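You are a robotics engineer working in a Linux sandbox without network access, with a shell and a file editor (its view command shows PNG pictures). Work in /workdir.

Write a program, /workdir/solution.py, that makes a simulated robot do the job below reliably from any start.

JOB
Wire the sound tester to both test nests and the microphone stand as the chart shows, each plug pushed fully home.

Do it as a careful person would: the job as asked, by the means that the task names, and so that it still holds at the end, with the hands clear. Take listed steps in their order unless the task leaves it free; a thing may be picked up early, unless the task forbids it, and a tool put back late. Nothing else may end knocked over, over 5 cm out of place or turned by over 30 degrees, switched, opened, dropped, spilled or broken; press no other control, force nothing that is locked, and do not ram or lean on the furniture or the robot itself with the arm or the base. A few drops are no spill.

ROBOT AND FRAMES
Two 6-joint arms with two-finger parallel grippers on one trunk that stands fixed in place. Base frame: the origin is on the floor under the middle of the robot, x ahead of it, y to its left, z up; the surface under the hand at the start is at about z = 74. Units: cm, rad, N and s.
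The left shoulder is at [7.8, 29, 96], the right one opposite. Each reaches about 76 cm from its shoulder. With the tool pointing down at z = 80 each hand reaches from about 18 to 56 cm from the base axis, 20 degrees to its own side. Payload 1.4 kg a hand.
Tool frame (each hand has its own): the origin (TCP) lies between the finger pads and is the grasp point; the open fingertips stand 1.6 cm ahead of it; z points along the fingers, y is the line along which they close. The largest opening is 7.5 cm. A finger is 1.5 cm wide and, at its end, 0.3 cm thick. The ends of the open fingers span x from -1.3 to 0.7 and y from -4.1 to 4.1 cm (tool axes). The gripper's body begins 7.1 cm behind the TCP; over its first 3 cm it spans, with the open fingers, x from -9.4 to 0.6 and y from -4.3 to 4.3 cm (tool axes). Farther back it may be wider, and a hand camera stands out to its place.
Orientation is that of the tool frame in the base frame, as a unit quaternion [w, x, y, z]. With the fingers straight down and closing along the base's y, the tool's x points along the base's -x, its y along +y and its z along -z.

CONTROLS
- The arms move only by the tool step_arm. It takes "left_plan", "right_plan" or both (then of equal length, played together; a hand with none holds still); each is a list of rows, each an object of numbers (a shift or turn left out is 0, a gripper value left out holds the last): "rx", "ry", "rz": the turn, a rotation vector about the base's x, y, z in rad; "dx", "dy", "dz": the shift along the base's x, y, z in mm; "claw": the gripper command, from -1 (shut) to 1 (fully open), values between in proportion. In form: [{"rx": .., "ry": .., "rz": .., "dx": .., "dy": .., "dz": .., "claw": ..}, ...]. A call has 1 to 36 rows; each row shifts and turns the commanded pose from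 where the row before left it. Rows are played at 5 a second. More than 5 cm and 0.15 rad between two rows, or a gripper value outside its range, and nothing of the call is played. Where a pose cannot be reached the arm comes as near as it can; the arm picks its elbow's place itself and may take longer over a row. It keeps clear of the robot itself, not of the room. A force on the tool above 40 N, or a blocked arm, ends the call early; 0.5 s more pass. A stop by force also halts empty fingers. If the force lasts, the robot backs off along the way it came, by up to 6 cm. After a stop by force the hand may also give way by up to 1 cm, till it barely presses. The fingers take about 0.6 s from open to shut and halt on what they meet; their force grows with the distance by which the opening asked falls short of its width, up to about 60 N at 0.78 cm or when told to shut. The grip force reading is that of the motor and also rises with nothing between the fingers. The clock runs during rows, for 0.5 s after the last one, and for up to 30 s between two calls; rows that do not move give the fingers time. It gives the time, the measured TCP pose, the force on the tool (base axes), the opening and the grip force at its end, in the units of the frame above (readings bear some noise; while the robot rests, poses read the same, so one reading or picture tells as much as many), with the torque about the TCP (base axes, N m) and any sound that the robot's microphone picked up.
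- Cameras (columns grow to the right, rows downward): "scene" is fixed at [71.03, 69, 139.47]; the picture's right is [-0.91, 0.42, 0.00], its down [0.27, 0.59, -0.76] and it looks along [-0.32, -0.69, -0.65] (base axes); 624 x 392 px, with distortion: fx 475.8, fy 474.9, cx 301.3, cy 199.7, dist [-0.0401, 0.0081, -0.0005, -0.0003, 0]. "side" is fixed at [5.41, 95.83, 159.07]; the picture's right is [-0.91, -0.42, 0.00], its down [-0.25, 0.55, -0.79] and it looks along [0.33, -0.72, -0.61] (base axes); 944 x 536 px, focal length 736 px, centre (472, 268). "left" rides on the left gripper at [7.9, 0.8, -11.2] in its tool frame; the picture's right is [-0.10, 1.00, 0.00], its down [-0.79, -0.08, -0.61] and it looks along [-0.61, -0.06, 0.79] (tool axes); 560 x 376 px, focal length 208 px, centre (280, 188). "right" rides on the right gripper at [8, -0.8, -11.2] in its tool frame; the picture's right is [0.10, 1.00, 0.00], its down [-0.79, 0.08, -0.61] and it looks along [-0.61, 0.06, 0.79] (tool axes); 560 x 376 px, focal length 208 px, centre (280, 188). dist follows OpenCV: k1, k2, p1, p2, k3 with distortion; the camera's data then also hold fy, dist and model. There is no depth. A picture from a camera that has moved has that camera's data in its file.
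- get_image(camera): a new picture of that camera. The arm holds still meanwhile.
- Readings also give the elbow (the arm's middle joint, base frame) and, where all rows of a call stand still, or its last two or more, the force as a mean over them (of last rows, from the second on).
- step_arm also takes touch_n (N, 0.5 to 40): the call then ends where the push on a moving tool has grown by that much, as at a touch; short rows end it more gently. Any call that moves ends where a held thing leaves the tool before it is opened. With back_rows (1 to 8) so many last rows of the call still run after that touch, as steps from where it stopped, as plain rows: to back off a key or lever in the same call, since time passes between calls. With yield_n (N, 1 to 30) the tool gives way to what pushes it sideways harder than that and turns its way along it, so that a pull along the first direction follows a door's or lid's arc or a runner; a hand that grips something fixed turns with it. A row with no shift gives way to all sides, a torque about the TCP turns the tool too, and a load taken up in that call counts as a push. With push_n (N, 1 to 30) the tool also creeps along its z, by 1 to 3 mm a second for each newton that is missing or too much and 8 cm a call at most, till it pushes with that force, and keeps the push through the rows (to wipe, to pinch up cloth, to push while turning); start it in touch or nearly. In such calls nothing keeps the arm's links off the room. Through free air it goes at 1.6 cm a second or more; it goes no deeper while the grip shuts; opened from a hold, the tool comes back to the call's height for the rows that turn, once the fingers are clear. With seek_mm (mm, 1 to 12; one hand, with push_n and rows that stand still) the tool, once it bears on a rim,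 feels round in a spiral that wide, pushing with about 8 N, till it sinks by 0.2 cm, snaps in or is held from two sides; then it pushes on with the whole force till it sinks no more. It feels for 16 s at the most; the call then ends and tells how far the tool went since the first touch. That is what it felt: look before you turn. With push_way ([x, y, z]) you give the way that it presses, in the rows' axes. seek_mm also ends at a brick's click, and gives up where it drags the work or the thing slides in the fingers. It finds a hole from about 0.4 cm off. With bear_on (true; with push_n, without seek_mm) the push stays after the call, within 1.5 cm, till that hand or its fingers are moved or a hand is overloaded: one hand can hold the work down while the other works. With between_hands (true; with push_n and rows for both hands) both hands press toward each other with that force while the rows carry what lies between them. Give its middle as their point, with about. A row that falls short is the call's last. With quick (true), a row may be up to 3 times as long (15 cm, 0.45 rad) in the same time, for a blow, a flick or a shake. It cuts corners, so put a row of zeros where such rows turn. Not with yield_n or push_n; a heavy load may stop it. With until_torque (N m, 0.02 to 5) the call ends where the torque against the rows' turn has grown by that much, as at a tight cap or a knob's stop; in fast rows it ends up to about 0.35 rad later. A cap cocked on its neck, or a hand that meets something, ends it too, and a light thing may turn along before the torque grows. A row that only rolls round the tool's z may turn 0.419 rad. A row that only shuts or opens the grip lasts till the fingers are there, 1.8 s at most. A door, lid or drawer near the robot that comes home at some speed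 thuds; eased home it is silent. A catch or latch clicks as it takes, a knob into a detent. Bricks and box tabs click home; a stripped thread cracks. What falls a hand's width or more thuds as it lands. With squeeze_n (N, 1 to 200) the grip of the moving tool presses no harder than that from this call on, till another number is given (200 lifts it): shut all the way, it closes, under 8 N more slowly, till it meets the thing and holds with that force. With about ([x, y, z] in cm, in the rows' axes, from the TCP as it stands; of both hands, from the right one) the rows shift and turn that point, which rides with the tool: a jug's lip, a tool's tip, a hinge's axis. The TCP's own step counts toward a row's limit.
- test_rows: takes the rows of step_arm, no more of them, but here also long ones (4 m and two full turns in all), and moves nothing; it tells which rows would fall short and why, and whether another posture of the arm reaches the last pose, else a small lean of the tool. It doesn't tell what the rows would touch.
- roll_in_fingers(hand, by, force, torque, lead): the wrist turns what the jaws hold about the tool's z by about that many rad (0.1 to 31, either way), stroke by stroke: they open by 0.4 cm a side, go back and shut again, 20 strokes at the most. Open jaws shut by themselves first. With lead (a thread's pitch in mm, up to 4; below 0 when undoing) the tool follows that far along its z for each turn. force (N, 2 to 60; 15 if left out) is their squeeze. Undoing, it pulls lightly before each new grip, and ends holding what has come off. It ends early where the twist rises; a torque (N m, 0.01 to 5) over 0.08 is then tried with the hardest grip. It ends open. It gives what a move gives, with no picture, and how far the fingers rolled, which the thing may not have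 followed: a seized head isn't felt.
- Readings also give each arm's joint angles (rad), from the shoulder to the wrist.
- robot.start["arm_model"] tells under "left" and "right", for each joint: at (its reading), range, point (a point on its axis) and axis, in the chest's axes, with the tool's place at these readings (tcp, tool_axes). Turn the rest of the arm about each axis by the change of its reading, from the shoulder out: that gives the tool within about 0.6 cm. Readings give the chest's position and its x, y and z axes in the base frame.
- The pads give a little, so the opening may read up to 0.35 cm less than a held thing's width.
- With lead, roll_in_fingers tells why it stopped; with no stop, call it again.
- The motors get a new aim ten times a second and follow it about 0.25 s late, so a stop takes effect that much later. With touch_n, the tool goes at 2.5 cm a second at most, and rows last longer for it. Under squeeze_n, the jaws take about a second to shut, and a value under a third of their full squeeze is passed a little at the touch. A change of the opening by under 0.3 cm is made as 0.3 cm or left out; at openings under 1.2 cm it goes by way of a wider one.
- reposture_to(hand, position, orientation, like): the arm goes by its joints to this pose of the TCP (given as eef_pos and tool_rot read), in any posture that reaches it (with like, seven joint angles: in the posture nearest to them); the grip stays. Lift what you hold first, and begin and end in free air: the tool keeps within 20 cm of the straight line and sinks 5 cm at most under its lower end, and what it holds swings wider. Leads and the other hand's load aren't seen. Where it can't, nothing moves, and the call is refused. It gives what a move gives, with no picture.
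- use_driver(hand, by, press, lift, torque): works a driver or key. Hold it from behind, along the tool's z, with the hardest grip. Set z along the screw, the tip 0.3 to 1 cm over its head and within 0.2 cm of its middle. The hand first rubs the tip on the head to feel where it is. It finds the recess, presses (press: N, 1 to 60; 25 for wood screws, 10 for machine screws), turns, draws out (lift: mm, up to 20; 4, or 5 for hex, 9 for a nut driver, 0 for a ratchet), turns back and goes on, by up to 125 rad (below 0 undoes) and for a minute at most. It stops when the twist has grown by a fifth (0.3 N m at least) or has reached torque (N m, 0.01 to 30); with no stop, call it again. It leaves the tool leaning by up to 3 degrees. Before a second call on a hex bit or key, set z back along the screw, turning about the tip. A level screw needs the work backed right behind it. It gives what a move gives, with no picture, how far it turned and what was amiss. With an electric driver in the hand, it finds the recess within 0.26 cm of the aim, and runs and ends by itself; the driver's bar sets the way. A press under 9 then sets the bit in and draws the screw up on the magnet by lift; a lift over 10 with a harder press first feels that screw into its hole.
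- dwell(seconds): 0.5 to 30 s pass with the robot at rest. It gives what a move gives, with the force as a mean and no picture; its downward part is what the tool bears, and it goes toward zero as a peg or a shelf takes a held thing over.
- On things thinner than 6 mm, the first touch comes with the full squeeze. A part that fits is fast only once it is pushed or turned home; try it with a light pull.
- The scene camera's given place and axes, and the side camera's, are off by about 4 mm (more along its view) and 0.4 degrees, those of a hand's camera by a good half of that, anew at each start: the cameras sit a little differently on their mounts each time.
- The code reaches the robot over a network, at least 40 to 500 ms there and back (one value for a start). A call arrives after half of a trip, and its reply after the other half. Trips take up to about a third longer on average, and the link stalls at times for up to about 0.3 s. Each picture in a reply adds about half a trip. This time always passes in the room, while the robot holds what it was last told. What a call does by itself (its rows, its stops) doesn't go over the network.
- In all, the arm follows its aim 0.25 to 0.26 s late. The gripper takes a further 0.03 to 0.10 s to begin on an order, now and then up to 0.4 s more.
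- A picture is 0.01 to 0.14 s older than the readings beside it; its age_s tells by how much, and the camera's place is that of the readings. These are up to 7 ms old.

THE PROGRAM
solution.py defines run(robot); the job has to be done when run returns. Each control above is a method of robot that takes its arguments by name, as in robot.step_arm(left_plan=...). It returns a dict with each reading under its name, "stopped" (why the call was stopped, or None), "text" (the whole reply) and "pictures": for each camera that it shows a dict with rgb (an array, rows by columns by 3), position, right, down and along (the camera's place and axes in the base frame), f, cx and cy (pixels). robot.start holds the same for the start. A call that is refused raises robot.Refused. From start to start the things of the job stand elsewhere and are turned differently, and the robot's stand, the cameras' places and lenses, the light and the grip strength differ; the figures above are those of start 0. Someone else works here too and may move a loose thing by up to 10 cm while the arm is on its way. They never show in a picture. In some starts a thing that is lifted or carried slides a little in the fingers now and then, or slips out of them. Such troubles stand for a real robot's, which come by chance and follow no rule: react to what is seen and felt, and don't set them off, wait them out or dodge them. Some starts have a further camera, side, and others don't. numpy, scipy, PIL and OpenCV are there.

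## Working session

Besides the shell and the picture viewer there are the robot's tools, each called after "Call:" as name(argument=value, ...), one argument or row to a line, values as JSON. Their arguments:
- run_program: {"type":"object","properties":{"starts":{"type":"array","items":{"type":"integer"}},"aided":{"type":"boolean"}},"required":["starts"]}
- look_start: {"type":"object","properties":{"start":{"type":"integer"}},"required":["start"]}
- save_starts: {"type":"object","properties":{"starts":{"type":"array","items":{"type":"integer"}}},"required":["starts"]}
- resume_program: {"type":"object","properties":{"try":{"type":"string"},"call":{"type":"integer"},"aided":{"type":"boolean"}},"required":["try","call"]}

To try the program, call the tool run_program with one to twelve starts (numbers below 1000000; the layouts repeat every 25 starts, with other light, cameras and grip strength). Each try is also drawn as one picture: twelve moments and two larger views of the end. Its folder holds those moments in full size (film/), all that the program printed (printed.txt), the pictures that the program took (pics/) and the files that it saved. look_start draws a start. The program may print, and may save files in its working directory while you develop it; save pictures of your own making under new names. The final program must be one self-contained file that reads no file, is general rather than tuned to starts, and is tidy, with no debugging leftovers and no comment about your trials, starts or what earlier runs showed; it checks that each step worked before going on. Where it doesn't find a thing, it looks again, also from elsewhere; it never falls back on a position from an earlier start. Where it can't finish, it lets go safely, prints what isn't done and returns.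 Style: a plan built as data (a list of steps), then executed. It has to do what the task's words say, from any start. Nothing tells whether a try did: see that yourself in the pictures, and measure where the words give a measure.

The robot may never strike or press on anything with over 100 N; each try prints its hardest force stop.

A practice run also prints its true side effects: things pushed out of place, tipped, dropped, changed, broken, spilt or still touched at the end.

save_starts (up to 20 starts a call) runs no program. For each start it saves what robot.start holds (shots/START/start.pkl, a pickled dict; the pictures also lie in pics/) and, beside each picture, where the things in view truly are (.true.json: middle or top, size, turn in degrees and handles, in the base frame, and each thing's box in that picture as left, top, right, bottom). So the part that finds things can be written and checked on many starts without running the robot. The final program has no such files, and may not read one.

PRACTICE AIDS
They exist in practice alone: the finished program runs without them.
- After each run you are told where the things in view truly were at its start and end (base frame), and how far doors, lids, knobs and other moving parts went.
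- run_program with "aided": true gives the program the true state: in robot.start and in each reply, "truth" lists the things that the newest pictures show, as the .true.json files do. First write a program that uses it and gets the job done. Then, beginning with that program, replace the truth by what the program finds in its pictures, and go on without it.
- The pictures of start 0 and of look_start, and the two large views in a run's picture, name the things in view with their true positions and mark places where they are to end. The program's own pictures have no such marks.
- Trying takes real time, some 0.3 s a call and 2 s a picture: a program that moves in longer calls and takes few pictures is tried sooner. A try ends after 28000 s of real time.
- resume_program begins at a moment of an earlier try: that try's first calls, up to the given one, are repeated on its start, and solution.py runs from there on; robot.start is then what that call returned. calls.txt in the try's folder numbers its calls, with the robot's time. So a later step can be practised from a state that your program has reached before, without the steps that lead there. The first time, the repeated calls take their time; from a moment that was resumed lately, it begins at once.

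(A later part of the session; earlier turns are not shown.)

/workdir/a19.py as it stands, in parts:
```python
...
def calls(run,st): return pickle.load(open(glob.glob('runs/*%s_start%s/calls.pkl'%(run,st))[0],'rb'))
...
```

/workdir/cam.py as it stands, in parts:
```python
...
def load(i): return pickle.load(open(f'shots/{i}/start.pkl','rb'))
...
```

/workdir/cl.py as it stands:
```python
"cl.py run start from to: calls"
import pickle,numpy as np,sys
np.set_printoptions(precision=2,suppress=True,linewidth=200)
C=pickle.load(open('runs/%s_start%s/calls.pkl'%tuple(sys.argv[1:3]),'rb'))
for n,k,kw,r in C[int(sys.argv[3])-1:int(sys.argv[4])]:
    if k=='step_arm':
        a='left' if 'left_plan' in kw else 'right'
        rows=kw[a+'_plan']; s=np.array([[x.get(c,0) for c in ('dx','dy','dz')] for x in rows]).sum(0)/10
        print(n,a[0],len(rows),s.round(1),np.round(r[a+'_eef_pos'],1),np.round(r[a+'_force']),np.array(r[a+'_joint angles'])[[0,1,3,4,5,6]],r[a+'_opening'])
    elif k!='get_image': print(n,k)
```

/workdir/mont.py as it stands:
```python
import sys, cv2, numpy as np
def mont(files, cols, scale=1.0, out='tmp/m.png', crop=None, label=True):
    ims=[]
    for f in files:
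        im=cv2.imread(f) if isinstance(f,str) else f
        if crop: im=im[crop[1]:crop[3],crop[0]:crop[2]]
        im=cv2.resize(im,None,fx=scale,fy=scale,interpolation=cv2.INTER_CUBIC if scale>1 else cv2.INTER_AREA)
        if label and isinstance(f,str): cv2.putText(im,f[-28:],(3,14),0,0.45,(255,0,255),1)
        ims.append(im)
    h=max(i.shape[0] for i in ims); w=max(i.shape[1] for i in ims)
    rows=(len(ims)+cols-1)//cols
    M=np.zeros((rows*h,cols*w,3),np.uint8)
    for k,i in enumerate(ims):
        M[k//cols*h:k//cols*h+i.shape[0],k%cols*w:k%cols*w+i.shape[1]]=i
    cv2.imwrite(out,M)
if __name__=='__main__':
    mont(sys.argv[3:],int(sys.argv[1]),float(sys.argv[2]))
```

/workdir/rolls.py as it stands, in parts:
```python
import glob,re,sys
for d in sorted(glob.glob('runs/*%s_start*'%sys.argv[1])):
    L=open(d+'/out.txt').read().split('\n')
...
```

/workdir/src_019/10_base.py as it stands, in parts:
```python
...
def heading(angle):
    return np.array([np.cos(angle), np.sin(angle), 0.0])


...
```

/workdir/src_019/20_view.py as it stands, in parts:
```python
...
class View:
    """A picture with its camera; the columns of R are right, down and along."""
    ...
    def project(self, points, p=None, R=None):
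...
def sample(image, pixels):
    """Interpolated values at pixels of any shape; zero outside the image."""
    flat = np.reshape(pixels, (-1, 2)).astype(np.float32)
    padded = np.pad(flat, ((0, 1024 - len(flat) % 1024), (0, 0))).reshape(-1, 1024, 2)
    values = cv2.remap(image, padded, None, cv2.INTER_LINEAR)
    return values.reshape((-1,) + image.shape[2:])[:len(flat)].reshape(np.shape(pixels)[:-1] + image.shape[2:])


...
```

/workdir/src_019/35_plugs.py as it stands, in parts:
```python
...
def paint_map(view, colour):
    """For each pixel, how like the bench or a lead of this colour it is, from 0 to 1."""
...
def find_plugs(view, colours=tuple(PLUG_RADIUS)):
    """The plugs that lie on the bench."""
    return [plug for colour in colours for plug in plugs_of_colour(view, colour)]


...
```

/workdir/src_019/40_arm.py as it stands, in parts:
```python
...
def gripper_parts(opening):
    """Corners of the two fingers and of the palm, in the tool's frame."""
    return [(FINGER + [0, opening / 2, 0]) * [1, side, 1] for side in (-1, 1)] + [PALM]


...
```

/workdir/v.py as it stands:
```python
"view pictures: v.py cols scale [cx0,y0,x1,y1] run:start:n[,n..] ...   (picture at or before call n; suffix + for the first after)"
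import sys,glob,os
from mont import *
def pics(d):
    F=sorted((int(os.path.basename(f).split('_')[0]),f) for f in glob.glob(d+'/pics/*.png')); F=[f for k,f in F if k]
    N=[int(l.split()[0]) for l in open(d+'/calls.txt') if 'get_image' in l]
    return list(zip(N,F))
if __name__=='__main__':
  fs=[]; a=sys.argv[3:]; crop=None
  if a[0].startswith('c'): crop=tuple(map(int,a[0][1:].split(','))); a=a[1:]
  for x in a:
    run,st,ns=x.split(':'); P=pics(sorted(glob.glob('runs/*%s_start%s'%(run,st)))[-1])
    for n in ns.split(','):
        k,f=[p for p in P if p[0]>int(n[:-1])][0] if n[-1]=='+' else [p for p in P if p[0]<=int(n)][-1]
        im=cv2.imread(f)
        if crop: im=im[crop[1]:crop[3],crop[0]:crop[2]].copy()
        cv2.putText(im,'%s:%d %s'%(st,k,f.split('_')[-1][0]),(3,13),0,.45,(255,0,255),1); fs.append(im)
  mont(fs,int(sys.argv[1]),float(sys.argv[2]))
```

```bash
cd /workdir && sed -n '/#141/,/== /p' runs/019_start116/out.txt | cut -c1-200 | head -50; python3 cl.py 019 116 148 200 | cut -c1-150
```

```text
   inspect [np.float64(0.82), np.float64(0.74)] [False, True] #141 r(-25.4,-19.2,-26)1.01 err [-0.02 -0.08  0.  ] 0 tilt 90 est 90.0
   roll right 0.0 False #141 r(-25.4,-19.2,-26)1.01 err [-0.02 -0.08  0.  ] 0 tilt 90 est 90.0
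    above #143 r(-25.3,-19.1,-27)1.04 err [ 0.   -0.01  0.  ] 0 tilt 90 est 90.0 crowd 0.01
    contact [-0.05  0.04 -0.19] [1.3, -1.8, 10.2] rise 0.00 open 2.40
    shut 1.06
     before #152 q0.76 r beta 0.3 (0.1) mid [0.08 1.13] ([0.01 0.98]) op 1.06 edge [-1.87  4.06] F [ 5. -3. -2.] gap 0.00
     pressed #158 q0.74 r beta 31.8 (29.8) mid [0.03 1.08] ([0.01 0.84]) op 1.17 edge [-2.28 -0.17] F [ 4. -3. -8.] gap 0.12
STOP 161 stopped in row 10 (right hand): the force on the tool passed its limit at 44 N (the readings are from after th
     TEXT 161 stopped in row 10 (right hand): the force on the tool passed its limit at 44 N (the readings are from after the stop); the commanded pose is now the measured one
   SETBACK stopped in row 10 (right hand): the force on the tool passed its limit at 44 N (the readings are from after the stop); the commanded pose is now the measured one
STOP 164 stopped in row 5 (right hand): the force on the tool passed its limit at 45 N (the readings are from after the
     TEXT 164 stopped in row 5 (right hand): the force on the tool passed its limit at 45 N (the readings are from after the stop); the commanded pose is now the measured one
STOP 168 stopped in row 5 (right hand): the force on the tool passed its limit at 47 N (the readings are from after the
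     TEXT 168 stopped in row 5 (right hand): the force on the tool passed its limit at 47 N (the readings are from after the stop); the commanded pose is now the measured one
   SETBACK stopped in row 5 (right hand): the force on the tool passed its limit at 47 N (the readings are from after the stop); the commanded pose is now the measured one
STOP 171 stopped in row 7 (right hand): the force on the tool passed its limit at 50 N (the readings are from after the
     TEXT 171 stopped in row 7 (right hand): the force on the tool passed its limit at 50 N (the readings are from after the stop); the commanded pose is now the measured one
   SETBACK stopped in row 7 (right hand): the force on the tool passed its limit at 50 N (the readings are from after the stop); the commanded pose is now the measured one
STOP 174 stopped in row 9 (right hand): the force on the tool passed its limit at 48 N (the readings are from after the
     TEXT 174 stopped in row 9 (right hand): the force on the tool passed its limit at 48 N (the readings are from after the stop); the commanded pose is now the measured one
   SETBACK stopped in row 9 (right hand): the force on the tool passed its limit at 48 N (the readings are from after the stop); the commanded pose is now the measured one
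STOP 177 stopped in row 7 (right hand): the force on the tool passed its limit at 50 N (the readings are from after the
     TEXT 177 stopped in row 7 (right hand): the force on the tool passed its limit at 50 N (the readings are from after the stop); the commanded pose is now the measured one
   SETBACK stopped in row 7 (right hand): the force on the tool passed its limit at 50 N (the readings are from after the stop); the commanded pose is now the measured one
STOP 180 stopped in row 8 (right hand): the force on the tool passed its limit at 48 N (the readings are from after the
     TEXT 180 stopped in row 8 (right hand): the force on the tool passed its limit at 48 N (the readings are from after the stop); the commanded pose is now the measured one
   SETBACK stopped in row 8 (right hand): the force on the tool passed its limit at 48 N (the readings are from after the stop); the commanded pose is now the measured one
STOP 183 stopped in row 9 (right hand): the force on the tool passed its limit at 40 N (the readings are from after the
     TEXT 183 stopped in row 9 (right hand): the force on the tool passed its limit at 40 N (the readings are from after the stop); the commanded pose is now the measured one
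   SETBACK stopped in row 9 (right hand): the force on the tool passed its limit at 40 N (the readings are from after the stop); the commanded pose is now the measured one
  survey 1 [np.float64(0.82)] #187 r (-12,-24,89)0.8 (-22,-12,-30)1.0 | r (-22,20,13)1.0 (-20,15,15)1.0 | w (-29,-8,0)0.9 (-29,-3,0)0.9 | w (-18,1,8)0.9 (-18,7,7)0.9
== nest 1 POWER t=340 crowd [0.04 0.  ]
148 r 3 [0.7 0.5 1.2] [29.1 -3.7 75.7] [-2. -2.  3.] [0.73 0.66 1.89 0.61 1.56 1.22] 2.4
149 r 4 [0. 0. 0.] [29.1 -3.6 75.7] [-1.  0.  1.] [0.73 0.66 1.89 0.61 1.56 1.23] 1.06
150 r 9 [0.4 0.3 8.1] [28.8 -4.  82.3] [-0. -0. -2.] [0.73 0.52 1.82 0.85 1.56 1.22] 1.06
151 r 16 [18.  -0.1 -2.8] [47.  -3.2 81.3] [-5. -3. -0.] [0.6  0.82 1.34 0.67 1.77 0.59] 1.06
153 r 4 [ 1.1  0.2 -1.2] [47.9 -3.1 80.1] [-2. -0.  0.] [0.59 0.87 1.31 0.65 1.78 0.59] 1.06
154 r 3 [-1.8 -0.5 -0.3] [47.4 -3.3 80. ] [1. 2. 1.] [0.59 0.86 1.31 0.67 1.78 0.6 ] 1.06
155 r 3 [ 0.8 -0.   0. ] [47.6 -3.3 79.9] [0. 1. 0.] [0.59 0.86 1.31 0.66 1.78 0.59] 1.06
156 r 4 [0. 0. 0.] [47.6 -3.3 79.9] [2. 1. 1.] [0.59 0.86 1.31 0.66 1.78 0.59] 1.14
157 r 15 [ 1.2 -0.1 -3.7] [48.2 -3.6 77.2] [-7. -3.  6.] [0.58 0.94 1.3  0.61 1.78 0.58] 1.17
159 r 4 [0. 0. 0.] [48.2 -3.6 77.2] [-6. -4.  6.] [0.58 0.94 1.3  0.61 1.78 0.58] 1.1
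160 r 7 [-2.3  0.4  5.2] [46.8 -3.4 79.6] [ 4.  2. -1.] [0.6  0.86 1.33 0.67 1.78 0.59] 1.1
161 r 11 [ 0.9 -3.4  4.3] [44.6 -6.8 77.2] [13.  8. -9.] [ 0.56  0.59  2.12 -0.3   1.64  0.09] 1.1
162 reposture_to
163 r 8 [0.2 0.2 5.1] [43.1 -7.6 77.7] [ 22.  14. -22.] [ 0.56  0.56  2.09 -0.13  1.64  0.11] 1.1
164 r 7 [-3.4 -0.7  3.1] [41.9 -8.1 77.2] [14. 11. -6.] [ 0.57  0.56  2.07 -0.04  1.67  0.14] 1.1
165 r 4 [0. 0. 0.] [42.2 -8.  76.7] [ 8.  5. -6.] [ 0.57  0.58  2.06 -0.05  1.67  0.14] 2.4
166 r 9 [0.5 0.3 5.2] [41.5 -8.6 77.9] [ 22.  12. -22.] [0.57 0.55 2.02 0.08 1.67 0.14] 2.4
167 reposture_to
168 r 12 [-7.6  5.1 16.6] [41.  -9.3 78.6] [ 10.   6. -10.] [0.56 0.57 1.9  0.3  1.67 0.15] 2.4
169 reposture_to
170 reposture_to
171 r 12 [-7.4  5.7 16. ] [ 40.1 -10.1  79.7] [ 7.  3. -8.] [0.55 0.6  1.78 0.53 1.67 0.18] 2.4
172 reposture_to
173 reposture_to
174 r 11 [-6.2  6.6 14.9] [37.2 -9.3 81.6] [ 5.  3. -4.] [0.56 0.7  1.54 0.92 1.64 0.46] 2.4
175 reposture_to
176 reposture_to
177 r 9 [-3.7  5.9 14.2] [37.  -8.6 82.5] [ 2. -1. -6.] [0.56 0.73 1.46 1.02 1.61 0.53] 2.4
178 reposture_to
179 reposture_to
180 r 9 [-2.9  4.8 13.1] [36.6 -7.8 82.9] [ 1. -2. -6.] [0.57 0.76 1.4  1.09 1.6  0.65] 2.4
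181 reposture_to
182 reposture_to
183 r 9 [-2.5  4.  12.7] [36.7 -7.5 83.1] [ 3. -0. -6.] [0.57 0.78 1.36 1.13 1.61 0.7 ] 2.4
184 reposture_to
185 reposture_to
186 l 7 [10.4 -8.4 -2.8] [34.5 29.8 95.1] [-3.  1. -1.] [0.01 0.31 1.6  1.33 1.59 0.07] 2.42
188 l 6 [ 2.4 -3.1 -9.8] [37.3 26.4 86.1] [-0.  0.  1.] [0.1  0.5  1.69 1.04 1.59 0.15] 2.42
190 l 10 [-4.7 20.2  0.8] [32.3 46.  86.3] [-4. -2. -0.] [-0.45  0.47  1.74  1.03  1.64 -0.39] 2.42
192 r 17 [-13.  -30.4  15.5] [ 23.5 -37.9  97.9] [ 0.  1. -2.] [-0.41 -0.11  1.94  1.34  1.58 -0.07] 2.4
193 l 9 [  0.3 -10.5  -6.2] [32.9 36.4 80.6] [1. 0. 1.] [-0.23  0.41  2.08  0.67  1.6   0.08] 2.42
195 l 5 [-0.2  0.3 -3.7] [32.8 36.5 76.8] [0. 0. 2.] [-0.23  0.51  2.11  0.53  1.6   0.09] 2.42
196 l 3 [ 0.2 -0.3  0.7] [32.8 36.3 76.9] [ 1.  1. -1.] [-0.23  0.51  2.11  0.54  1.6   0.1 ] 2.42
197 l 7 [-0.3  0.4 -2.6] [32.8 36.4 75.5] [-0. -1.  6.] [-0.23  0.55  2.12  0.48  1.6   0.1 ] 2.42
198 l 3 [0.7 0.2 1.1] [32.8 36.5 75.5] [-1. -0.  4.] [-0.23  0.55  2.12  0.48  1.6   0.1 ] 2.42
199 l 4 [0. 0. 0.] [32.8 36.5 75.5] [-1. -1. -0.] [-0.23  0.55  2.12  0.48  1.61  0.1 ] 1.06
200 l 9 [0.4 0.2 7.9] [32.6 36.5 82.4] [-1. -0. -2.] [-0.23  0.37  2.04  0.75  1.61  0.1 ] 1.06
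```

```bash
cd /workdir && cat > a39.py <<'E'
import glob,re,collections
c=collections.Counter()
for d in glob.glob('runs/01[3-9]_start*'):
    try: t=open(d+'/out.txt').read()
    except: continue
    for b in t.split('== ')[1:]:
        n=b.count('     before #')
        if n: c[(d[5:8],n,"won't tilt" not in b)]+=1
for k in sorted(c): print(k,c[k])
E
python3 a39.py
```

```text
('014', 1, True) 55
('015', 1, True) 77
('015', 2, True) 4
('015', 3, False) 3
('015', 3, True) 4
('016', 1, True) 126
('016', 2, True) 15
('016', 3, False) 52
('016', 3, True) 2
('017', 1, True) 128
('017', 2, True) 8
('017', 3, False) 28
('017', 3, True) 9
('018', 1, True) 2
('019', 1, True) 122
('019', 2, True) 3
('019', 3, False) 20
('019', 3, True) 3
```

```bash
cd /workdir && ls runs/019_start116 runs/019_start116/film; python3 v.py 2 1.6 019:116:152,158; grep -n "STOP" runs/01[4-9]_start*/out.txt | cut -c1-140 | awk -F: '{c[$1]++} END{for(k in c) print k,c[k]}' | sort
```

```text
runs/019_start116:
calls.pkl
calls.txt
film
film.png
keep.pkl
out.txt
pics
printed.txt
solution.py

runs/019_start116/film:
00_0s.png
01_44s.png
02_80s.png
03_124s.png
04_184s.png
05_261s.png
06_362s.png
07_510s.png
08_703s.png
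09_824s.png
10_963s.png
11_1026s.png
runs/014_start1/out.txt 3
runs/015_start0/out.txt 1
runs/015_start15/out.txt 1
runs/015_start21/out.txt 2
runs/016_start39/out.txt 3
runs/016_start44/out.txt 1
runs/016_start48/out.txt 1
runs/017_start58/out.txt 3
runs/017_start59/out.txt 1
runs/019_start102/out.txt 1
runs/019_start105/out.txt 1
runs/019_start112/out.txt 1
runs/019_start116/out.txt 8
```

View /workdir/tmp/m.png

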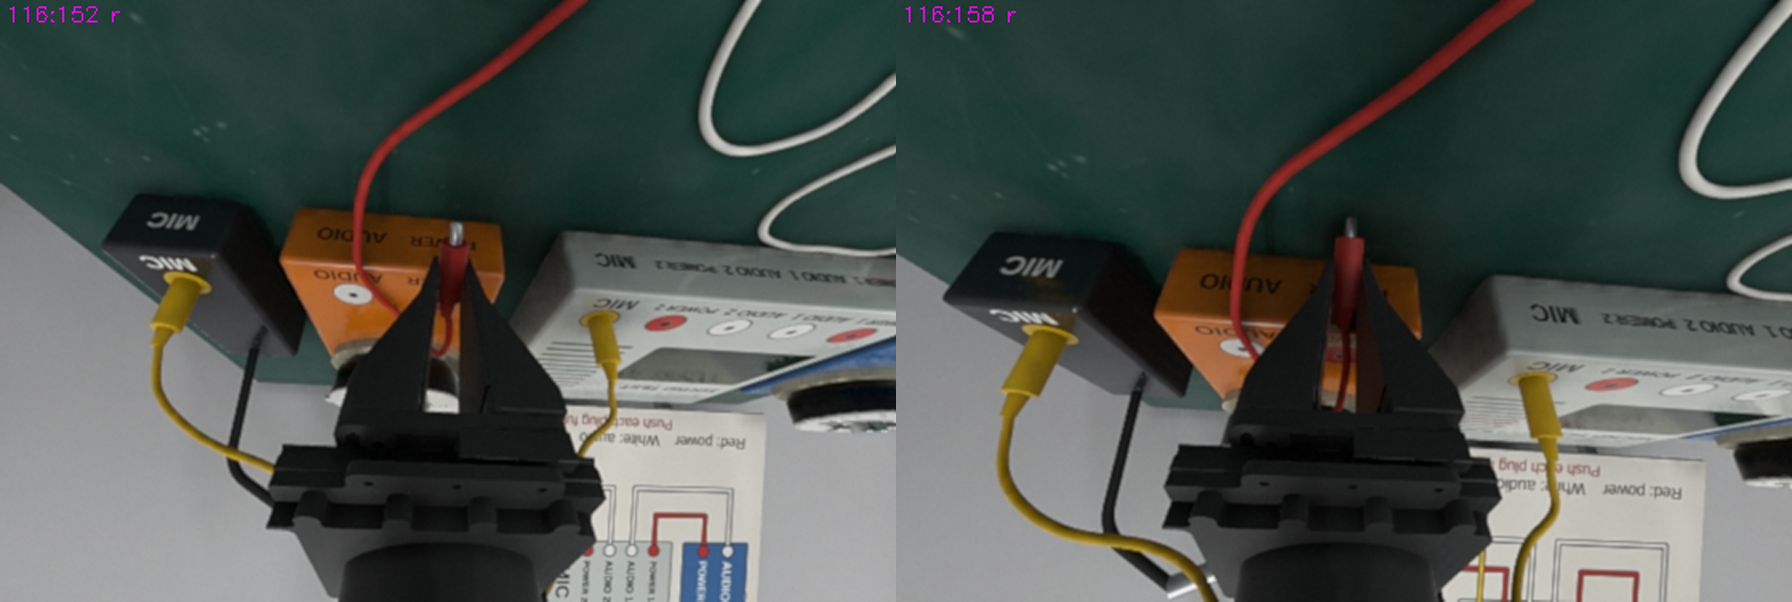

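```bash
cd /workdir && cat > a40.py <<'E'
import pickle,glob,numpy as np,re
np.set_printoptions(precision=1,suppress=True,linewidth=200)
from scipy.spatial.transform import Rotation
A=[]
for d in sorted(glob.glob('runs/01[679]_start*')):
    C=pickle.load(open(d+'/calls.pkl','rb')); K=pickle.load(open(d+'/keep.pkl','rb')); o=K[0]['o']
    for n,k,kw,r in C:
        if k!='step_arm' or 'squeeze_n' in kw: continue
        a='left' if 'left_plan' in kw else 'right'
        p=np.array(r[a+'_eef_pos'])-o; w,*v=r[a+'_tool_rot']; R=Rotation.from_quat([*v,w]).as_matrix(); pitch=np.arcsin(R[0,2])
        free=(p[0]<-7.5 and p[2]>4) or (p[2]>5.5 and pitch<.6) or p[2]>10.5
        if free: A.append((np.linalg.norm(r[a+'_force']),d[5:],n,a[0],p,pitch,np.array(r[a+'_force']),r[a+'_opening'],bool(r['stopped'])))
F=np.array([a[0] for a in A]); print(len(F),np.histogram(F,[0,2,4,6,8,10,12,14,16,18,20,25,30,99])[0])
for a in A:
    if a[0]>12.5 and '116' not in a[1]: print('%.0f'%a[0],*a[1:5],'%.2f'%a[5],*a[6:])
E
python3 a40.py | head -70
```

```text
10824 [2593 4934 2806  443   26    5    8    4    2    0    2    0    1]
16 016_start46 2111 l [-3.6 -1.2  6.2] 0.34 [-1.2 -1.2 16. ] 1.16 False
13 016_start46 2125 l [-3.7 -1.1  6.2] 0.34 [-0.3  0.4 13.3] 1.16 False
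15 016_start46 2139 l [-3.6 -1.5  6.2] 0.34 [-1.6 -1.5 14.6] 1.16 False
16 017_start38 992 l [-20.6   0.7  36.4] 0.78 [ 11.4   0.  -11.8] 1.08 False
14 017_start39 91 r [-4.7 -8.1  5.7] 0.28 [-1.9  1.8 14.2] 1.4 False
14 017_start39 103 r [-4.8 -8.7  5.7] 0.28 [-9.6 -5.2  8.5] 1.4 False
13 017_start39 119 r [-4.8 -8.5  5.7] 0.28 [-7.9 -4.4  9.7] 1.4 False
23 017_start46 1000 r [-21.7  -9.5  36.3] 0.83 [ 10.3  -1.2 -20.6] 1.08 False
14 017_start58 744 l [-5.1  3.8  5.5] 0.35 [-9.4  2.5  9.5] 1.15 False
13 017_start58 754 l [-5.1  3.9  5.5] 0.35 [-9.1  3.6  8.9] 1.15 False
14 017_start58 793 l [-5.   3.8  5.8] 0.36 [-9.   3.3  9.6] 1.15 False
13 017_start58 795 l [-5.   3.7  5.7] 0.35 [-4.9  0.4 12.3] 1.15 False
33 017_start58 864 l [-10.4  21.6   7.9] 0.85 [ 20.8 -17.6 -19.2] 1.07 False
15 019_start117 594 l [-14.4   6.3   6.2] 0.33 [12.6  4.4  7.4] 1.08 False
22 019_start117 595 l [-14.4   5.9   4.8] 0.34 [19.   6.5 10.1] 1.08 False
```

```bash
cd /workdir && cat mont.py; cat > fin.py <<'E'
"fin.py run: last film frames"
import glob,sys
from mont import *
fs=[]
for d in sorted(glob.glob('runs/*%s_start*'%sys.argv[1]),key=lambda d:int(d.split('start')[1])):
    f=sorted(glob.glob(d+'/film/*.png'))[-1]; im=cv2.imread(f); print(im.shape,end=' ')
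    cv2.putText(im,d.split('start')[1],(3,13),0,.5,(255,0,255),1); fs.append(cv2.resize(im,(624,392)))
mont(fs,3,1)
E
python3 fin.py 019
```

```text
import sys, cv2, numpy as np
def mont(files, cols, scale=1.0, out='tmp/m.png', crop=None, label=True):
    ims=[]
    for f in files:
        im=cv2.imread(f) if isinstance(f,str) else f
        if crop: im=im[crop[1]:crop[3],crop[0]:crop[2]]
        im=cv2.resize(im,None,fx=scale,fy=scale,interpolation=cv2.INTER_CUBIC if scale>1 else cv2.INTER_AREA)
        if label and isinstance(f,str): cv2.putText(im,f[-28:],(3,14),0,0.45,(255,0,255),1)
        ims.append(im)
    h=max(i.shape[0] for i in ims); w=max(i.shape[1] for i in ims)
    rows=(len(ims)+cols-1)//cols
    M=np.zeros((rows*h,cols*w,3),np.uint8)
    for k,i in enumerate(ims):
        M[k//cols*h:k//cols*h+i.shape[0],k%cols*w:k%cols*w+i.shape[1]]=i
    cv2.imwrite(out,M)
if __name__=='__main__':
    mont(sys.argv[3:],int(sys.argv[1]),float(sys.argv[2]))
(400, 640, 3) (400, 640, 3) (400, 640, 3) (400, 640, 3) (400, 640, 3) (400, 640, 3) (400, 640, 3) (400, 640, 3) (400, 640, 3) (400, 640, 3) (400, 640, 3) (400, 640, 3) 
```

View /workdir/tmp/m.png

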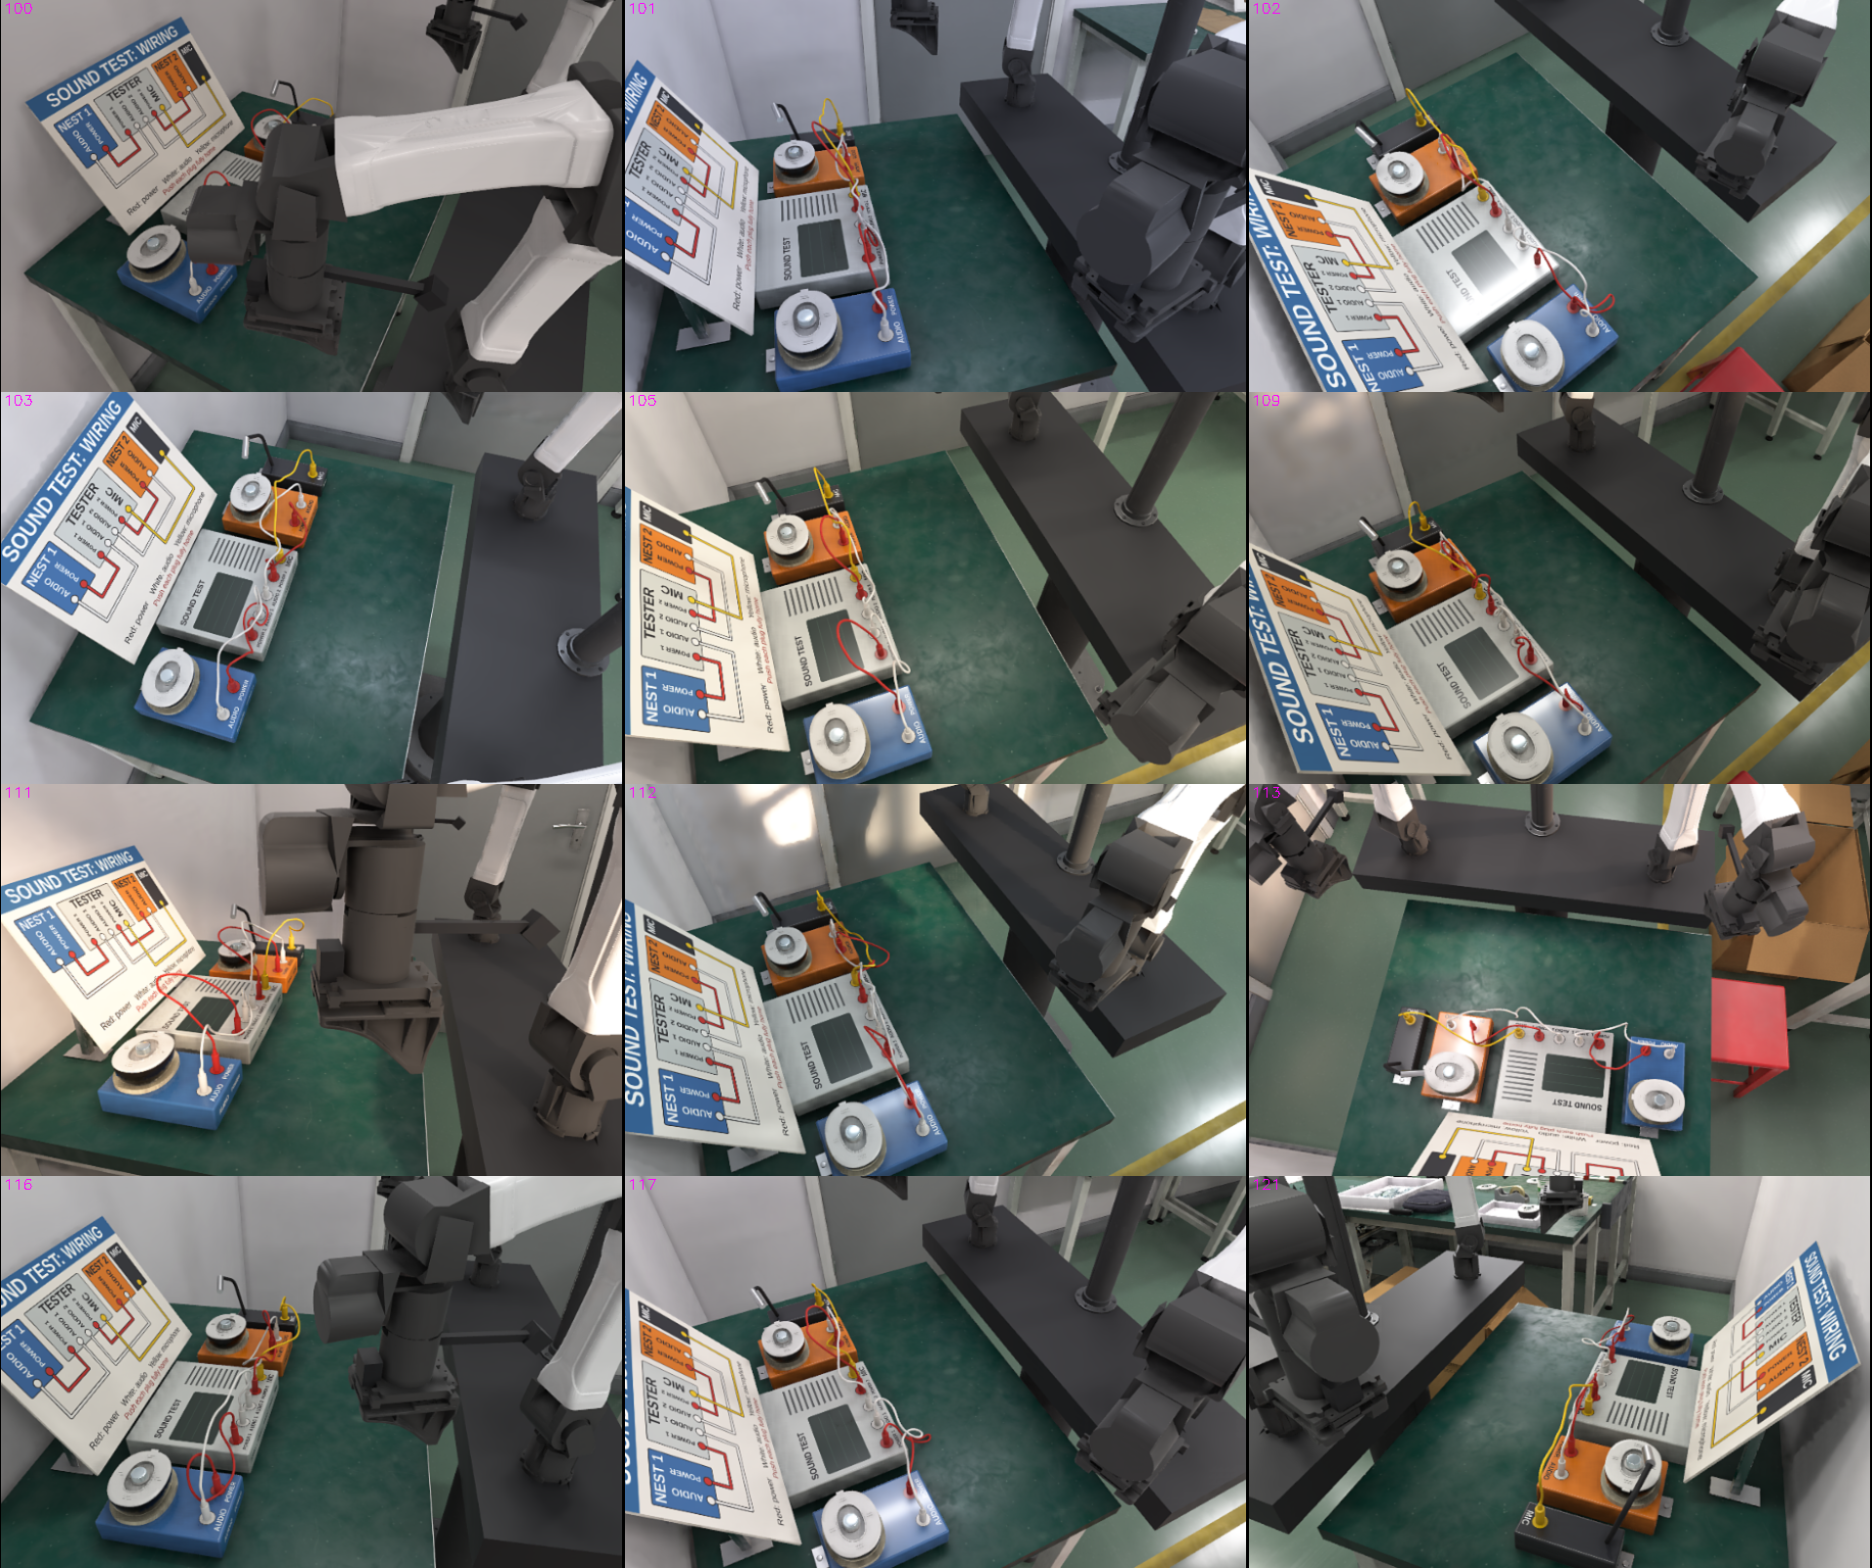

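```bash
cd /workdir && python3 cl.py 019 117 590 626 | cut -c1-150; grep -n "TEXT" runs/019_start117/out.txt | grep -v snap | cut -c1-250; sed -n '595,600p' runs/019_start117/calls.txt | cut -c1-200
```

```text
590 l 16 [ 0.4 -0.5  3.2] [52.7  3.9 93.1] [-2.  2. -3.] [ 0.5   0.45  2.2  -0.92  1.54  0.  ] 1.08
591 l 16 [ -7.2   3.5 -13.5] [46.7  5.6 84.8] [ 4. -1. -2.] [ 0.52  0.42  2.27 -0.61  1.5   0.01] 1.08
592 l 6 [ 0.8 -0.   2.8] [46.4  5.8 86.4] [ 0.  1. -3.] [ 0.51  0.36  2.25 -0.49  1.5   0.01] 1.08
593 l 9 [-11.5   0.2  -2.3] [36.9  6.5 85.9] [ 7.  1. -2.] [ 0.7   0.13  2.62 -0.65  1.72  0.1 ] 1.08
594 l 23 [-12.3   3.1  -7.6] [33.6  7.3 80.2] [13.  4.  7.] [0.64 0.36 2.17 0.28 1.68 0.98] 1.08
595 l 5 [-3.9  0.9 -1.5] [33.6  6.9 78.8] [19.  6. 10.] [0.66 0.41 2.18 0.23 1.7  0.96] 1.08
596 l 4 [0. 0. 0.] [19.6  9.4 76.7] [-1.  1.  1.] [0.74 0.46 2.27 0.52 1.42 0.96] 2.38
597 l 8 [ 1.5 -0.4  7.9] [17.8  9.9 77.2] [ 1. -1. -1.] [0.76 0.46 2.27 0.59 1.4  0.96] 2.38
598 l 4 [0. 0. 0.] [17.5 10.1 77.4] [ 1.  1. -1.] [0.76 0.46 2.27 0.61 1.39 0.96] 2.38
599 l 10 [-6.8  1.4 -1. ] [17.5 10.1 77.4] [ 2. -1.  0.] [0.76 0.46 2.27 0.61 1.39 0.96] 2.38
600 reposture_to
601 reposture_to
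602 l 14 [ 7.9  4.  17.4] [17.4 10.2 77.5] [ 1. -0. -0.] [0.76 0.46 2.27 0.62 1.39 0.96] 2.38
604 l 20 [-1.4 24.4  6.9] [17.3 10.2 77.5] [ 1. -0. -1.] [0.76 0.46 2.27 0.62 1.39 0.96] 2.38
605 r 10 [ 6.4 19.2 -3.5] [ 28.9 -19.2  95.2] [-3. -2. -1.] [0.36 0.18 1.76 1.3  1.53 0.33] 2.38
607 l 24 [-0.6  1.2 -0. ] [17.2  7.6 76.4] [10. 11. 24.] [0.86 0.68 2.   0.83 1.42 1.01] 2.26
608 r 9 [ 4.2 16.7 -4.3] [33.4 -4.7 91.8] [-4. -5. -1.] [0.65 0.66 1.23 1.37 1.52 0.62] 2.36
610 l 26 [-0.2  0.4  0. ] [17.2  7.6 76.3] [ 9. 10. 24.] [0.86 0.69 1.99 0.84 1.43 1.02] 2.26
611 r 6 [-9.7  1.6  1.1] [32.8 -5.  91.6] [8. 0. 2.] [0.67 0.59 1.33 1.3  1.54 0.65] 2.36
613 r 18 [ -1.2 -34.5   5.9] [ 29.3 -38.4  97.8] [-2.  1. -2.] [-0.36  0.12  1.72  1.35  1.52 -0.09] 2.38
614 l 24 [ 9.3 -7.5 -4.6] [17.2  7.6 76.3] [ 9. 10. 23.] [0.86 0.69 1.99 0.84 1.43 1.02] 2.26
616 r 7 [ 7.2  3.  -4.9] [ 36.1 -35.4  93.4] [-3.  1. -1.] [-0.15  0.44  1.51  1.34  1.56 -0.19] 2.38
618 l 20 [  6.1 -18.8  -6.7] [17.2  7.6 76.3] [ 9. 10. 23.] [0.86 0.69 1.99 0.84 1.43 1.02] 2.26
620 r 10 [-7.4 -4.2  4.9] [ 29.4 -39.4  97.8] [ 4. -0.  1.] [-0.37  0.08  1.74  1.31  1.57 -0.11] 2.38
621 l 20 [  0.6 -17.9   0.8] [17.2  7.6 76.3] [ 7. 10. 23.] [0.86 0.69 1.99 0.85 1.43 1.02] 2.26
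623 r 7 [-1.1 -0.2  0.2] [ 28.7 -39.7  98. ] [ 4. -0.  2.] [-0.39  0.09  1.74  1.33  1.57 -0.1 ] 2.38
624 l 24 [  2.3  10.4 -12.6] [17.2  7.6 76.3] [ 9. 10. 24.] [0.86 0.69 1.99 0.85 1.43 1.02] 2.26
626 l 4 [0. 0. 0.] [17.2  7.6 76.3] [ 8.  9. 23.] [0.86 0.69 1.99 0.85 1.43 1.02] 2.26
300:     TEXT 611 the left forearm leant on something, up to 5 N
301:     TEXT 613 the left forearm leant on something, up to 5 N
595 1034.0 s step_arm
596 1035.6 s step_arm
597 1036.4 s step_arm
598 1037.7 s step_arm
599 1038.5 s step_arm
600 1039.3 s reposture_to
```

```bash
cd /workdir && cat > a41.py <<'E'
import glob,re,numpy as np
np.set_printoptions(precision=2,suppress=True,linewidth=200)
A=[]
for d in sorted(glob.glob('runs/01[679]_start*')):
    for b in open(d+'/out.txt').read().split('== ')[1:]:
        m=re.search(r'before #\d+ \S+ (\w) beta \S+ \((\S+)\) mid \[.*?\] \(\[(.*?)\]\)',b)
        if not m: continue
        before=np.radians(float(m.group(2))); depth=float(m.group(3).split()[1]); 
        for k,t in enumerate(b.split('     before #')[1:]):
            P=re.findall(r'pressed #\d+ \S+ \w beta (\S+) \((\S+)\) mid \[(.*?)\] \(\[(.*?)\]\).*edge \[(.*?)\].*gap (\S+)',t)
            if not P: continue
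            be,es,mt,me,e,g=P[-1]; g=float(g); ez=float(e.split()[1])
            s=0.34+0.168*depth-0.087*ez+0.12*max(before,0)
            A.append((g,ez,float(be),np.degrees(s),np.degrees(s-0.4*max(g-.13,0)),k,float(mt.split()[1])-float(me.split()[1]),'rwy'.index(m.group(1))))
A=np.array(A)
for lo,hi in ((-1,0),(0,.1),(.1,.15),(.15,.2),(.2,.25),(.25,.3),(.3,.35),(.35,.45),(.45,.6),(.6,1)):
    a=A[(A[:,0]>=lo)&(A[:,0]<hi)]; print(lo,hi,len(a),'true %.1f sd %.1f | raw err %.1f | new err %.1f sd %.1f | depth err %.2f sd %.2f'%(a[:,2].mean(),a[:,2].std(),(a[:,3]-a[:,2]).mean(),(a[:,4]-a[:,2]).mean(),(a[:,4]-a[:,2]).std(),a[:,6].mean(),a[:,6].std()))
a=A[(A[:,0]>=.2)&(A[:,0]<.36)&(A[:,4]>25.5)]; print(len(a),np.sort(a[:,2]).round(),(a[:,4]-a[:,2]).mean(),(a[:,4]-a[:,2]).std())
a=A[(A[:,0]>=.2)&(A[:,0]<.36)&(A[:,4]<25.5)]; print(len(a),np.sort(a[:,2]).round())
a=A[(A[:,0]>=.2)&(A[:,0]<.33)&(A[:,1]<.15)]; print(len(a),np.sort(a[:,2]).round())
a=A[(A[:,0]<.2)]; print(np.percentile(a[:,2],[1,5,25,50,75,95,99]))
E
python3 a41.py
```

```text
-1 0 59 true 29.6 sd 2.6 | raw err -0.5 | new err -0.5 sd 2.4 | depth err -0.01 sd 0.10
0 0.1 252 true 29.5 sd 3.3 | raw err -0.2 | new err -0.2 sd 2.7 | depth err 0.04 sd 0.13
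0.1 0.15 58 true 29.5 sd 4.5 | raw err 0.8 | new err 0.7 sd 4.2 | depth err 0.04 sd 0.18
0.15 0.2 40 true 29.1 sd 3.6 | raw err 1.3 | new err 0.5 sd 3.3 | depth err 0.03 sd 0.14
0.2 0.25 20 true 28.9 sd 4.2 | raw err 2.6 | new err 0.5 sd 2.8 | depth err 0.02 sd 0.13
0.25 0.3 16 true 26.1 sd 4.5 | raw err 3.3 | new err 0.1 sd 2.7 | depth err 0.02 sd 0.16
0.3 0.35 21 true 26.1 sd 4.4 | raw err 4.0 | new err -0.4 sd 3.5 | depth err 0.10 sd 0.19
0.35 0.45 50 true 24.3 sd 4.9 | raw err 5.6 | new err -0.6 sd 3.7 | depth err 0.06 sd 0.15
0.45 0.6 124 true 20.1 sd 5.9 | raw err 8.6 | new err -0.6 sd 3.8 | depth err 0.13 sd 0.15
0.6 1 129 true 19.5 sd 4.8 | raw err 8.6 | new err -4.8 sd 4.4 | depth err 0.11 sd 0.15
45 [21. 22. 23. 23. 24. 24. 24. 24. 24. 24. 25. 25. 25. 26. 26. 26. 27. 27. 28. 28. 28. 28. 29. 29. 30. 30. 30. 30. 30. 30. 30. 30. 30. 31. 31. 31. 32. 32. 34. 34. 34. 35. 36. 36. 37.] -0.14225351161524796 3.2452588352030953
15 [19. 19. 20. 20. 21. 21. 22. 22. 22. 23. 25. 26. 26. 28. 28.]
38 [20. 21. 21. 22. 23. 24. 24. 24. 24. 25. 25. 26. 26. 27. 27. 28. 28. 28. 29. 29. 30. 30. 30. 30. 30. 30. 30. 31. 31. 32. 32. 34. 34. 34. 35. 36. 36. 37.]
[18.7  24.24 28.   29.6  31.5  34.2  36.48]
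```

```bash
cd /workdir && python3 v.py 3 1.1 019:101:245+ 019:111:58+,93+,147+ 019:109:316+ 019:117:622+; cat dev.py
```

```text
import glob, pickle, json, numpy as np
np.set_printoptions(precision=2,suppress=True,linewidth=220)
log=lambda *a:None
for _f in sorted(glob.glob('/workdir/src/*.py')): exec(compile(open(_f).read(),_f,'exec'))
from mont import mont
from cam import load, truth
def origin(i):
    t=[x for x in truth(i) if 'speaker' in x['name']][0]['centre']
    return np.array([t[0]-10.8,t[1]-22 if t[1]>5 else t[1]+22,74.])
def draw(view,s=2,extra=None):
    im=cv2.resize(view.rgb[...,::-1].astype(np.uint8),None,fx=s,fy=s,interpolation=cv2.INTER_CUBIC)
    im[cv2.resize(view.free,None,fx=s,fy=s)<.5]//=2
    e=visible_edges(view)
    for P,col in (((e[0] if e else None),(255,0,255)),(extra,(0,255,0))):
        if P is not None:
            for u in view.project(P): cv2.circle(im,tuple(np.round(((u+.5)*s-.5)*8).astype(int).tolist()),7,col,-1,cv2.LINE_AA,3)
    return im
```

View /workdir/tmp/m.png

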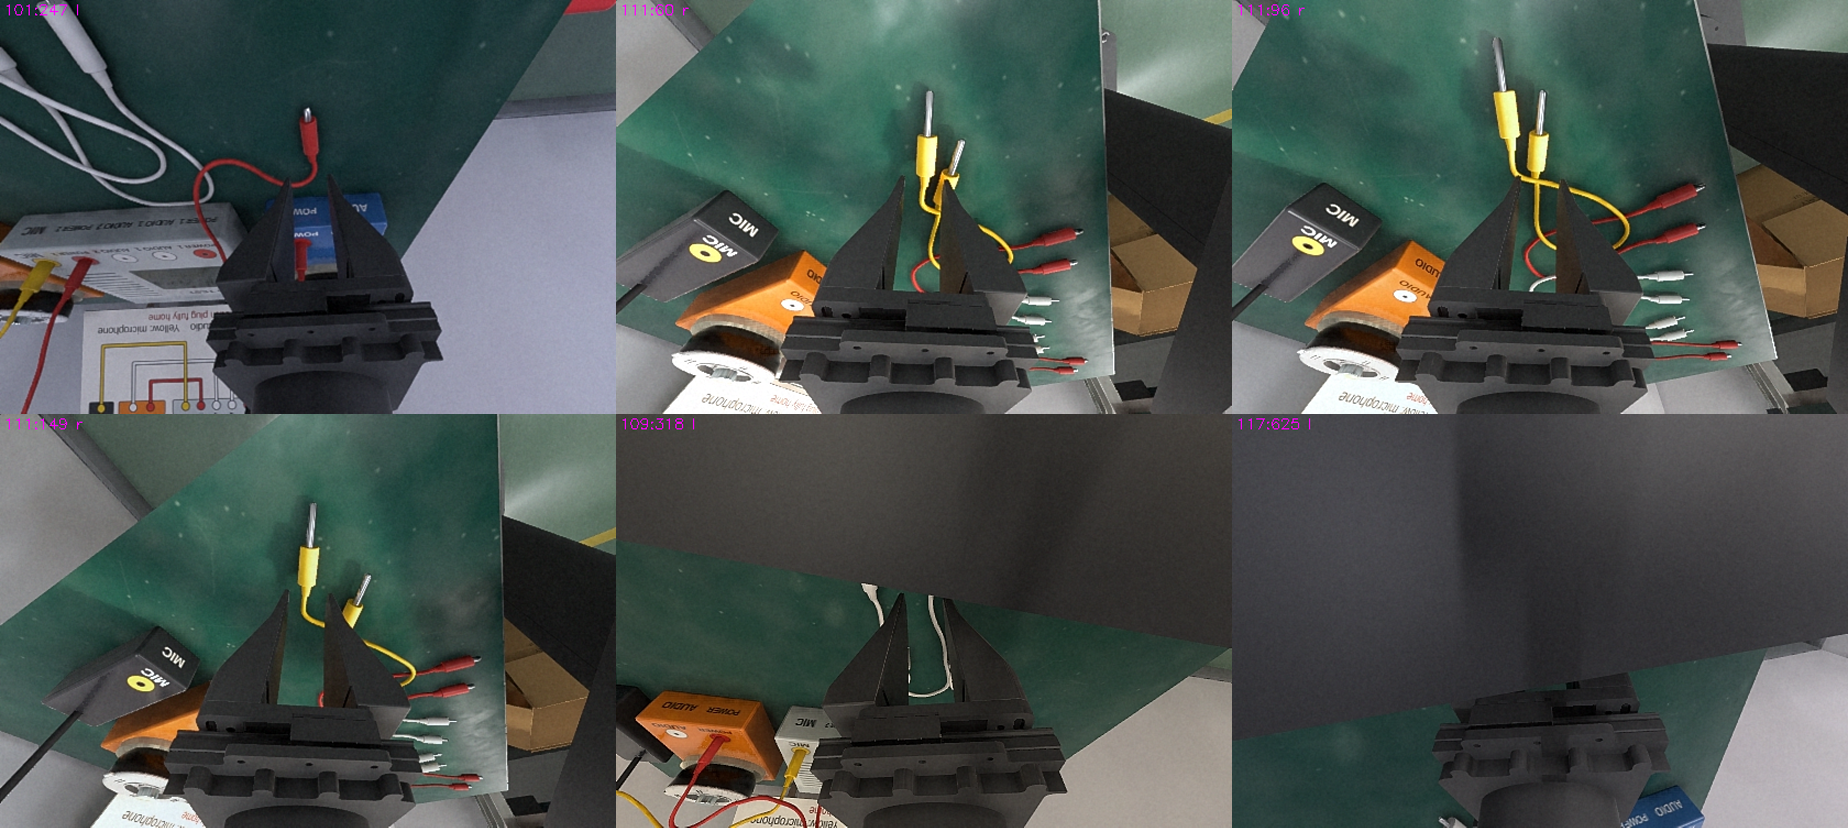

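```bash
cd /workdir && cat > a42.py <<'E'
from dev import *
import v,sys
def view_of(run,st,n):
    d='runs/%s_start%s'%(run,st); K=pickle.load(open(d+'/keep.pkl','rb')); k=[k for k in K if k['n']>=n][0]
    f=dict(v.pics(d))[k['n']]; data=json.load(open(f[:-4]+'.json')); data['rgb']=cv2.imread(f)[...,::-1]
    w=View(data)
    for part in gripper_parts(k['opening']):
        cv2.fillConvexPoly(w.free,cv2.convexHull(w.project(part,*k['mount']).astype(np.int32)),0)
    w.free=cv2.erode(w.free,np.ones((5,5))); w.p,w.R,w.quality=k['p'],k['R'],k['q']; return w,k
if __name__=='__main__':
  ims=[]
  for st,n,c in ((101,247,'red'),(111,60,'yellow'),(111,96,'yellow'),(111,149,'yellow')):
    w,k=view_of('019',st,n); print(st,n,w.quality,[(p.nose,p.way,round(p.score,2)) for p in find_plugs(w,[c])])
    for t in k['truth']:
        if t['name']==c+' plug':
            p=np.array(t['centre'])-k['o']; u=w.project(p); ring=w.project(p+1.8*np.array([heading(a) for a in np.arange(4)*1.57+.7])); print('   ',p,u,sample(w.rgb,u),sample(paint_map(w,c),u),sample(w.rgb,ring).mean(0),sample(paint_map(w,'bench'),ring))
    ims+=[cv2.cvtColor(np.uint8(255*paint_map(w,x)),8) for x in (c,'bench')]
  mont(ims,4,.8)
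E
cat runs/019_start101/pics/$(ls runs/019_start101/pics | grep json | grep -v true | tail -3 | head -1); python3 a42.py
```

```text
{"position": [34.69, 24.83, 79.6], "right": [0.2749, 0.9576, 0.0859], "down": [-0.0736, -0.0682, 0.995], "along": [0.9586, -0.2799, 0.0517], "f": 208.5, "cx": 280.0, "cy": 188.0, "age_s": 0.035}101 247 0.7804878048780488 []
    [ 0.  19.4  5.7] [272.86 232.62] [94.66 26.79 29.41] 1.0 [36.74 51.84 78.17] [0.   0.   0.11 0.25]
    [-11.   21.2   0.6] [280.89 124.36] [139.67  40.34  41.47] 1.0 [23.95 46.22 47.08] [0.28 0.72 0.38 0.08]
    [ 0.  -4.5  6.3] [ 71.06 248.57] [91.75 25.38 29.41] 1.0 [99.01 68.23 74.59] [0. 0. 0. 0.]
    [  0.  -19.4   5.7] [-42.72 250.08] [0. 0. 0.] 0.0 [0. 0. 0.] [0. 0. 0. 0.]
111 60 0.5186915887850467 []
    [-20.7 -32.9   0.9] [279.85 128.85] [249.52 225.46  78.16] 1.0 [55.78 76.99 58.25] [0.09 1.   1.   1.  ]
    [-20.9 -29.2   0.7] [300.02 161.02] [254.24 211.65  76.42] 1.0 [179.81 177.55 118.47] [0. 1. 0. 0.]
111 96 0.8401826484018264 []
    [-20.7 -32.9   0.9] [247.14  89.59] [241.02 248.88 154.52] 0.46241385 [ 97.13 105.84  67.17] [0. 1. 1. 1.]
    [-20.9 -29.2   0.7] [278.05 125.84] [248.82 248.01 134.43] 0.6926764 [150.29 157.53 101.18] [0.   1.   0.73 0.04]
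111 149 0.8167539267015707 []
    [-19.5 -36.6   0.8] [282.36 126.29] [229.94 233.68 138.14] 0.5382911 [80.17 97.23 55.27] [0. 1. 1. 1.]
    [-20.6 -30.2   0.7] [322.44 176.15] [217.23 190.81  67.16] 1.0 [48.74 62.67 50.85] [0.   1.   0.93 1.  ]
```

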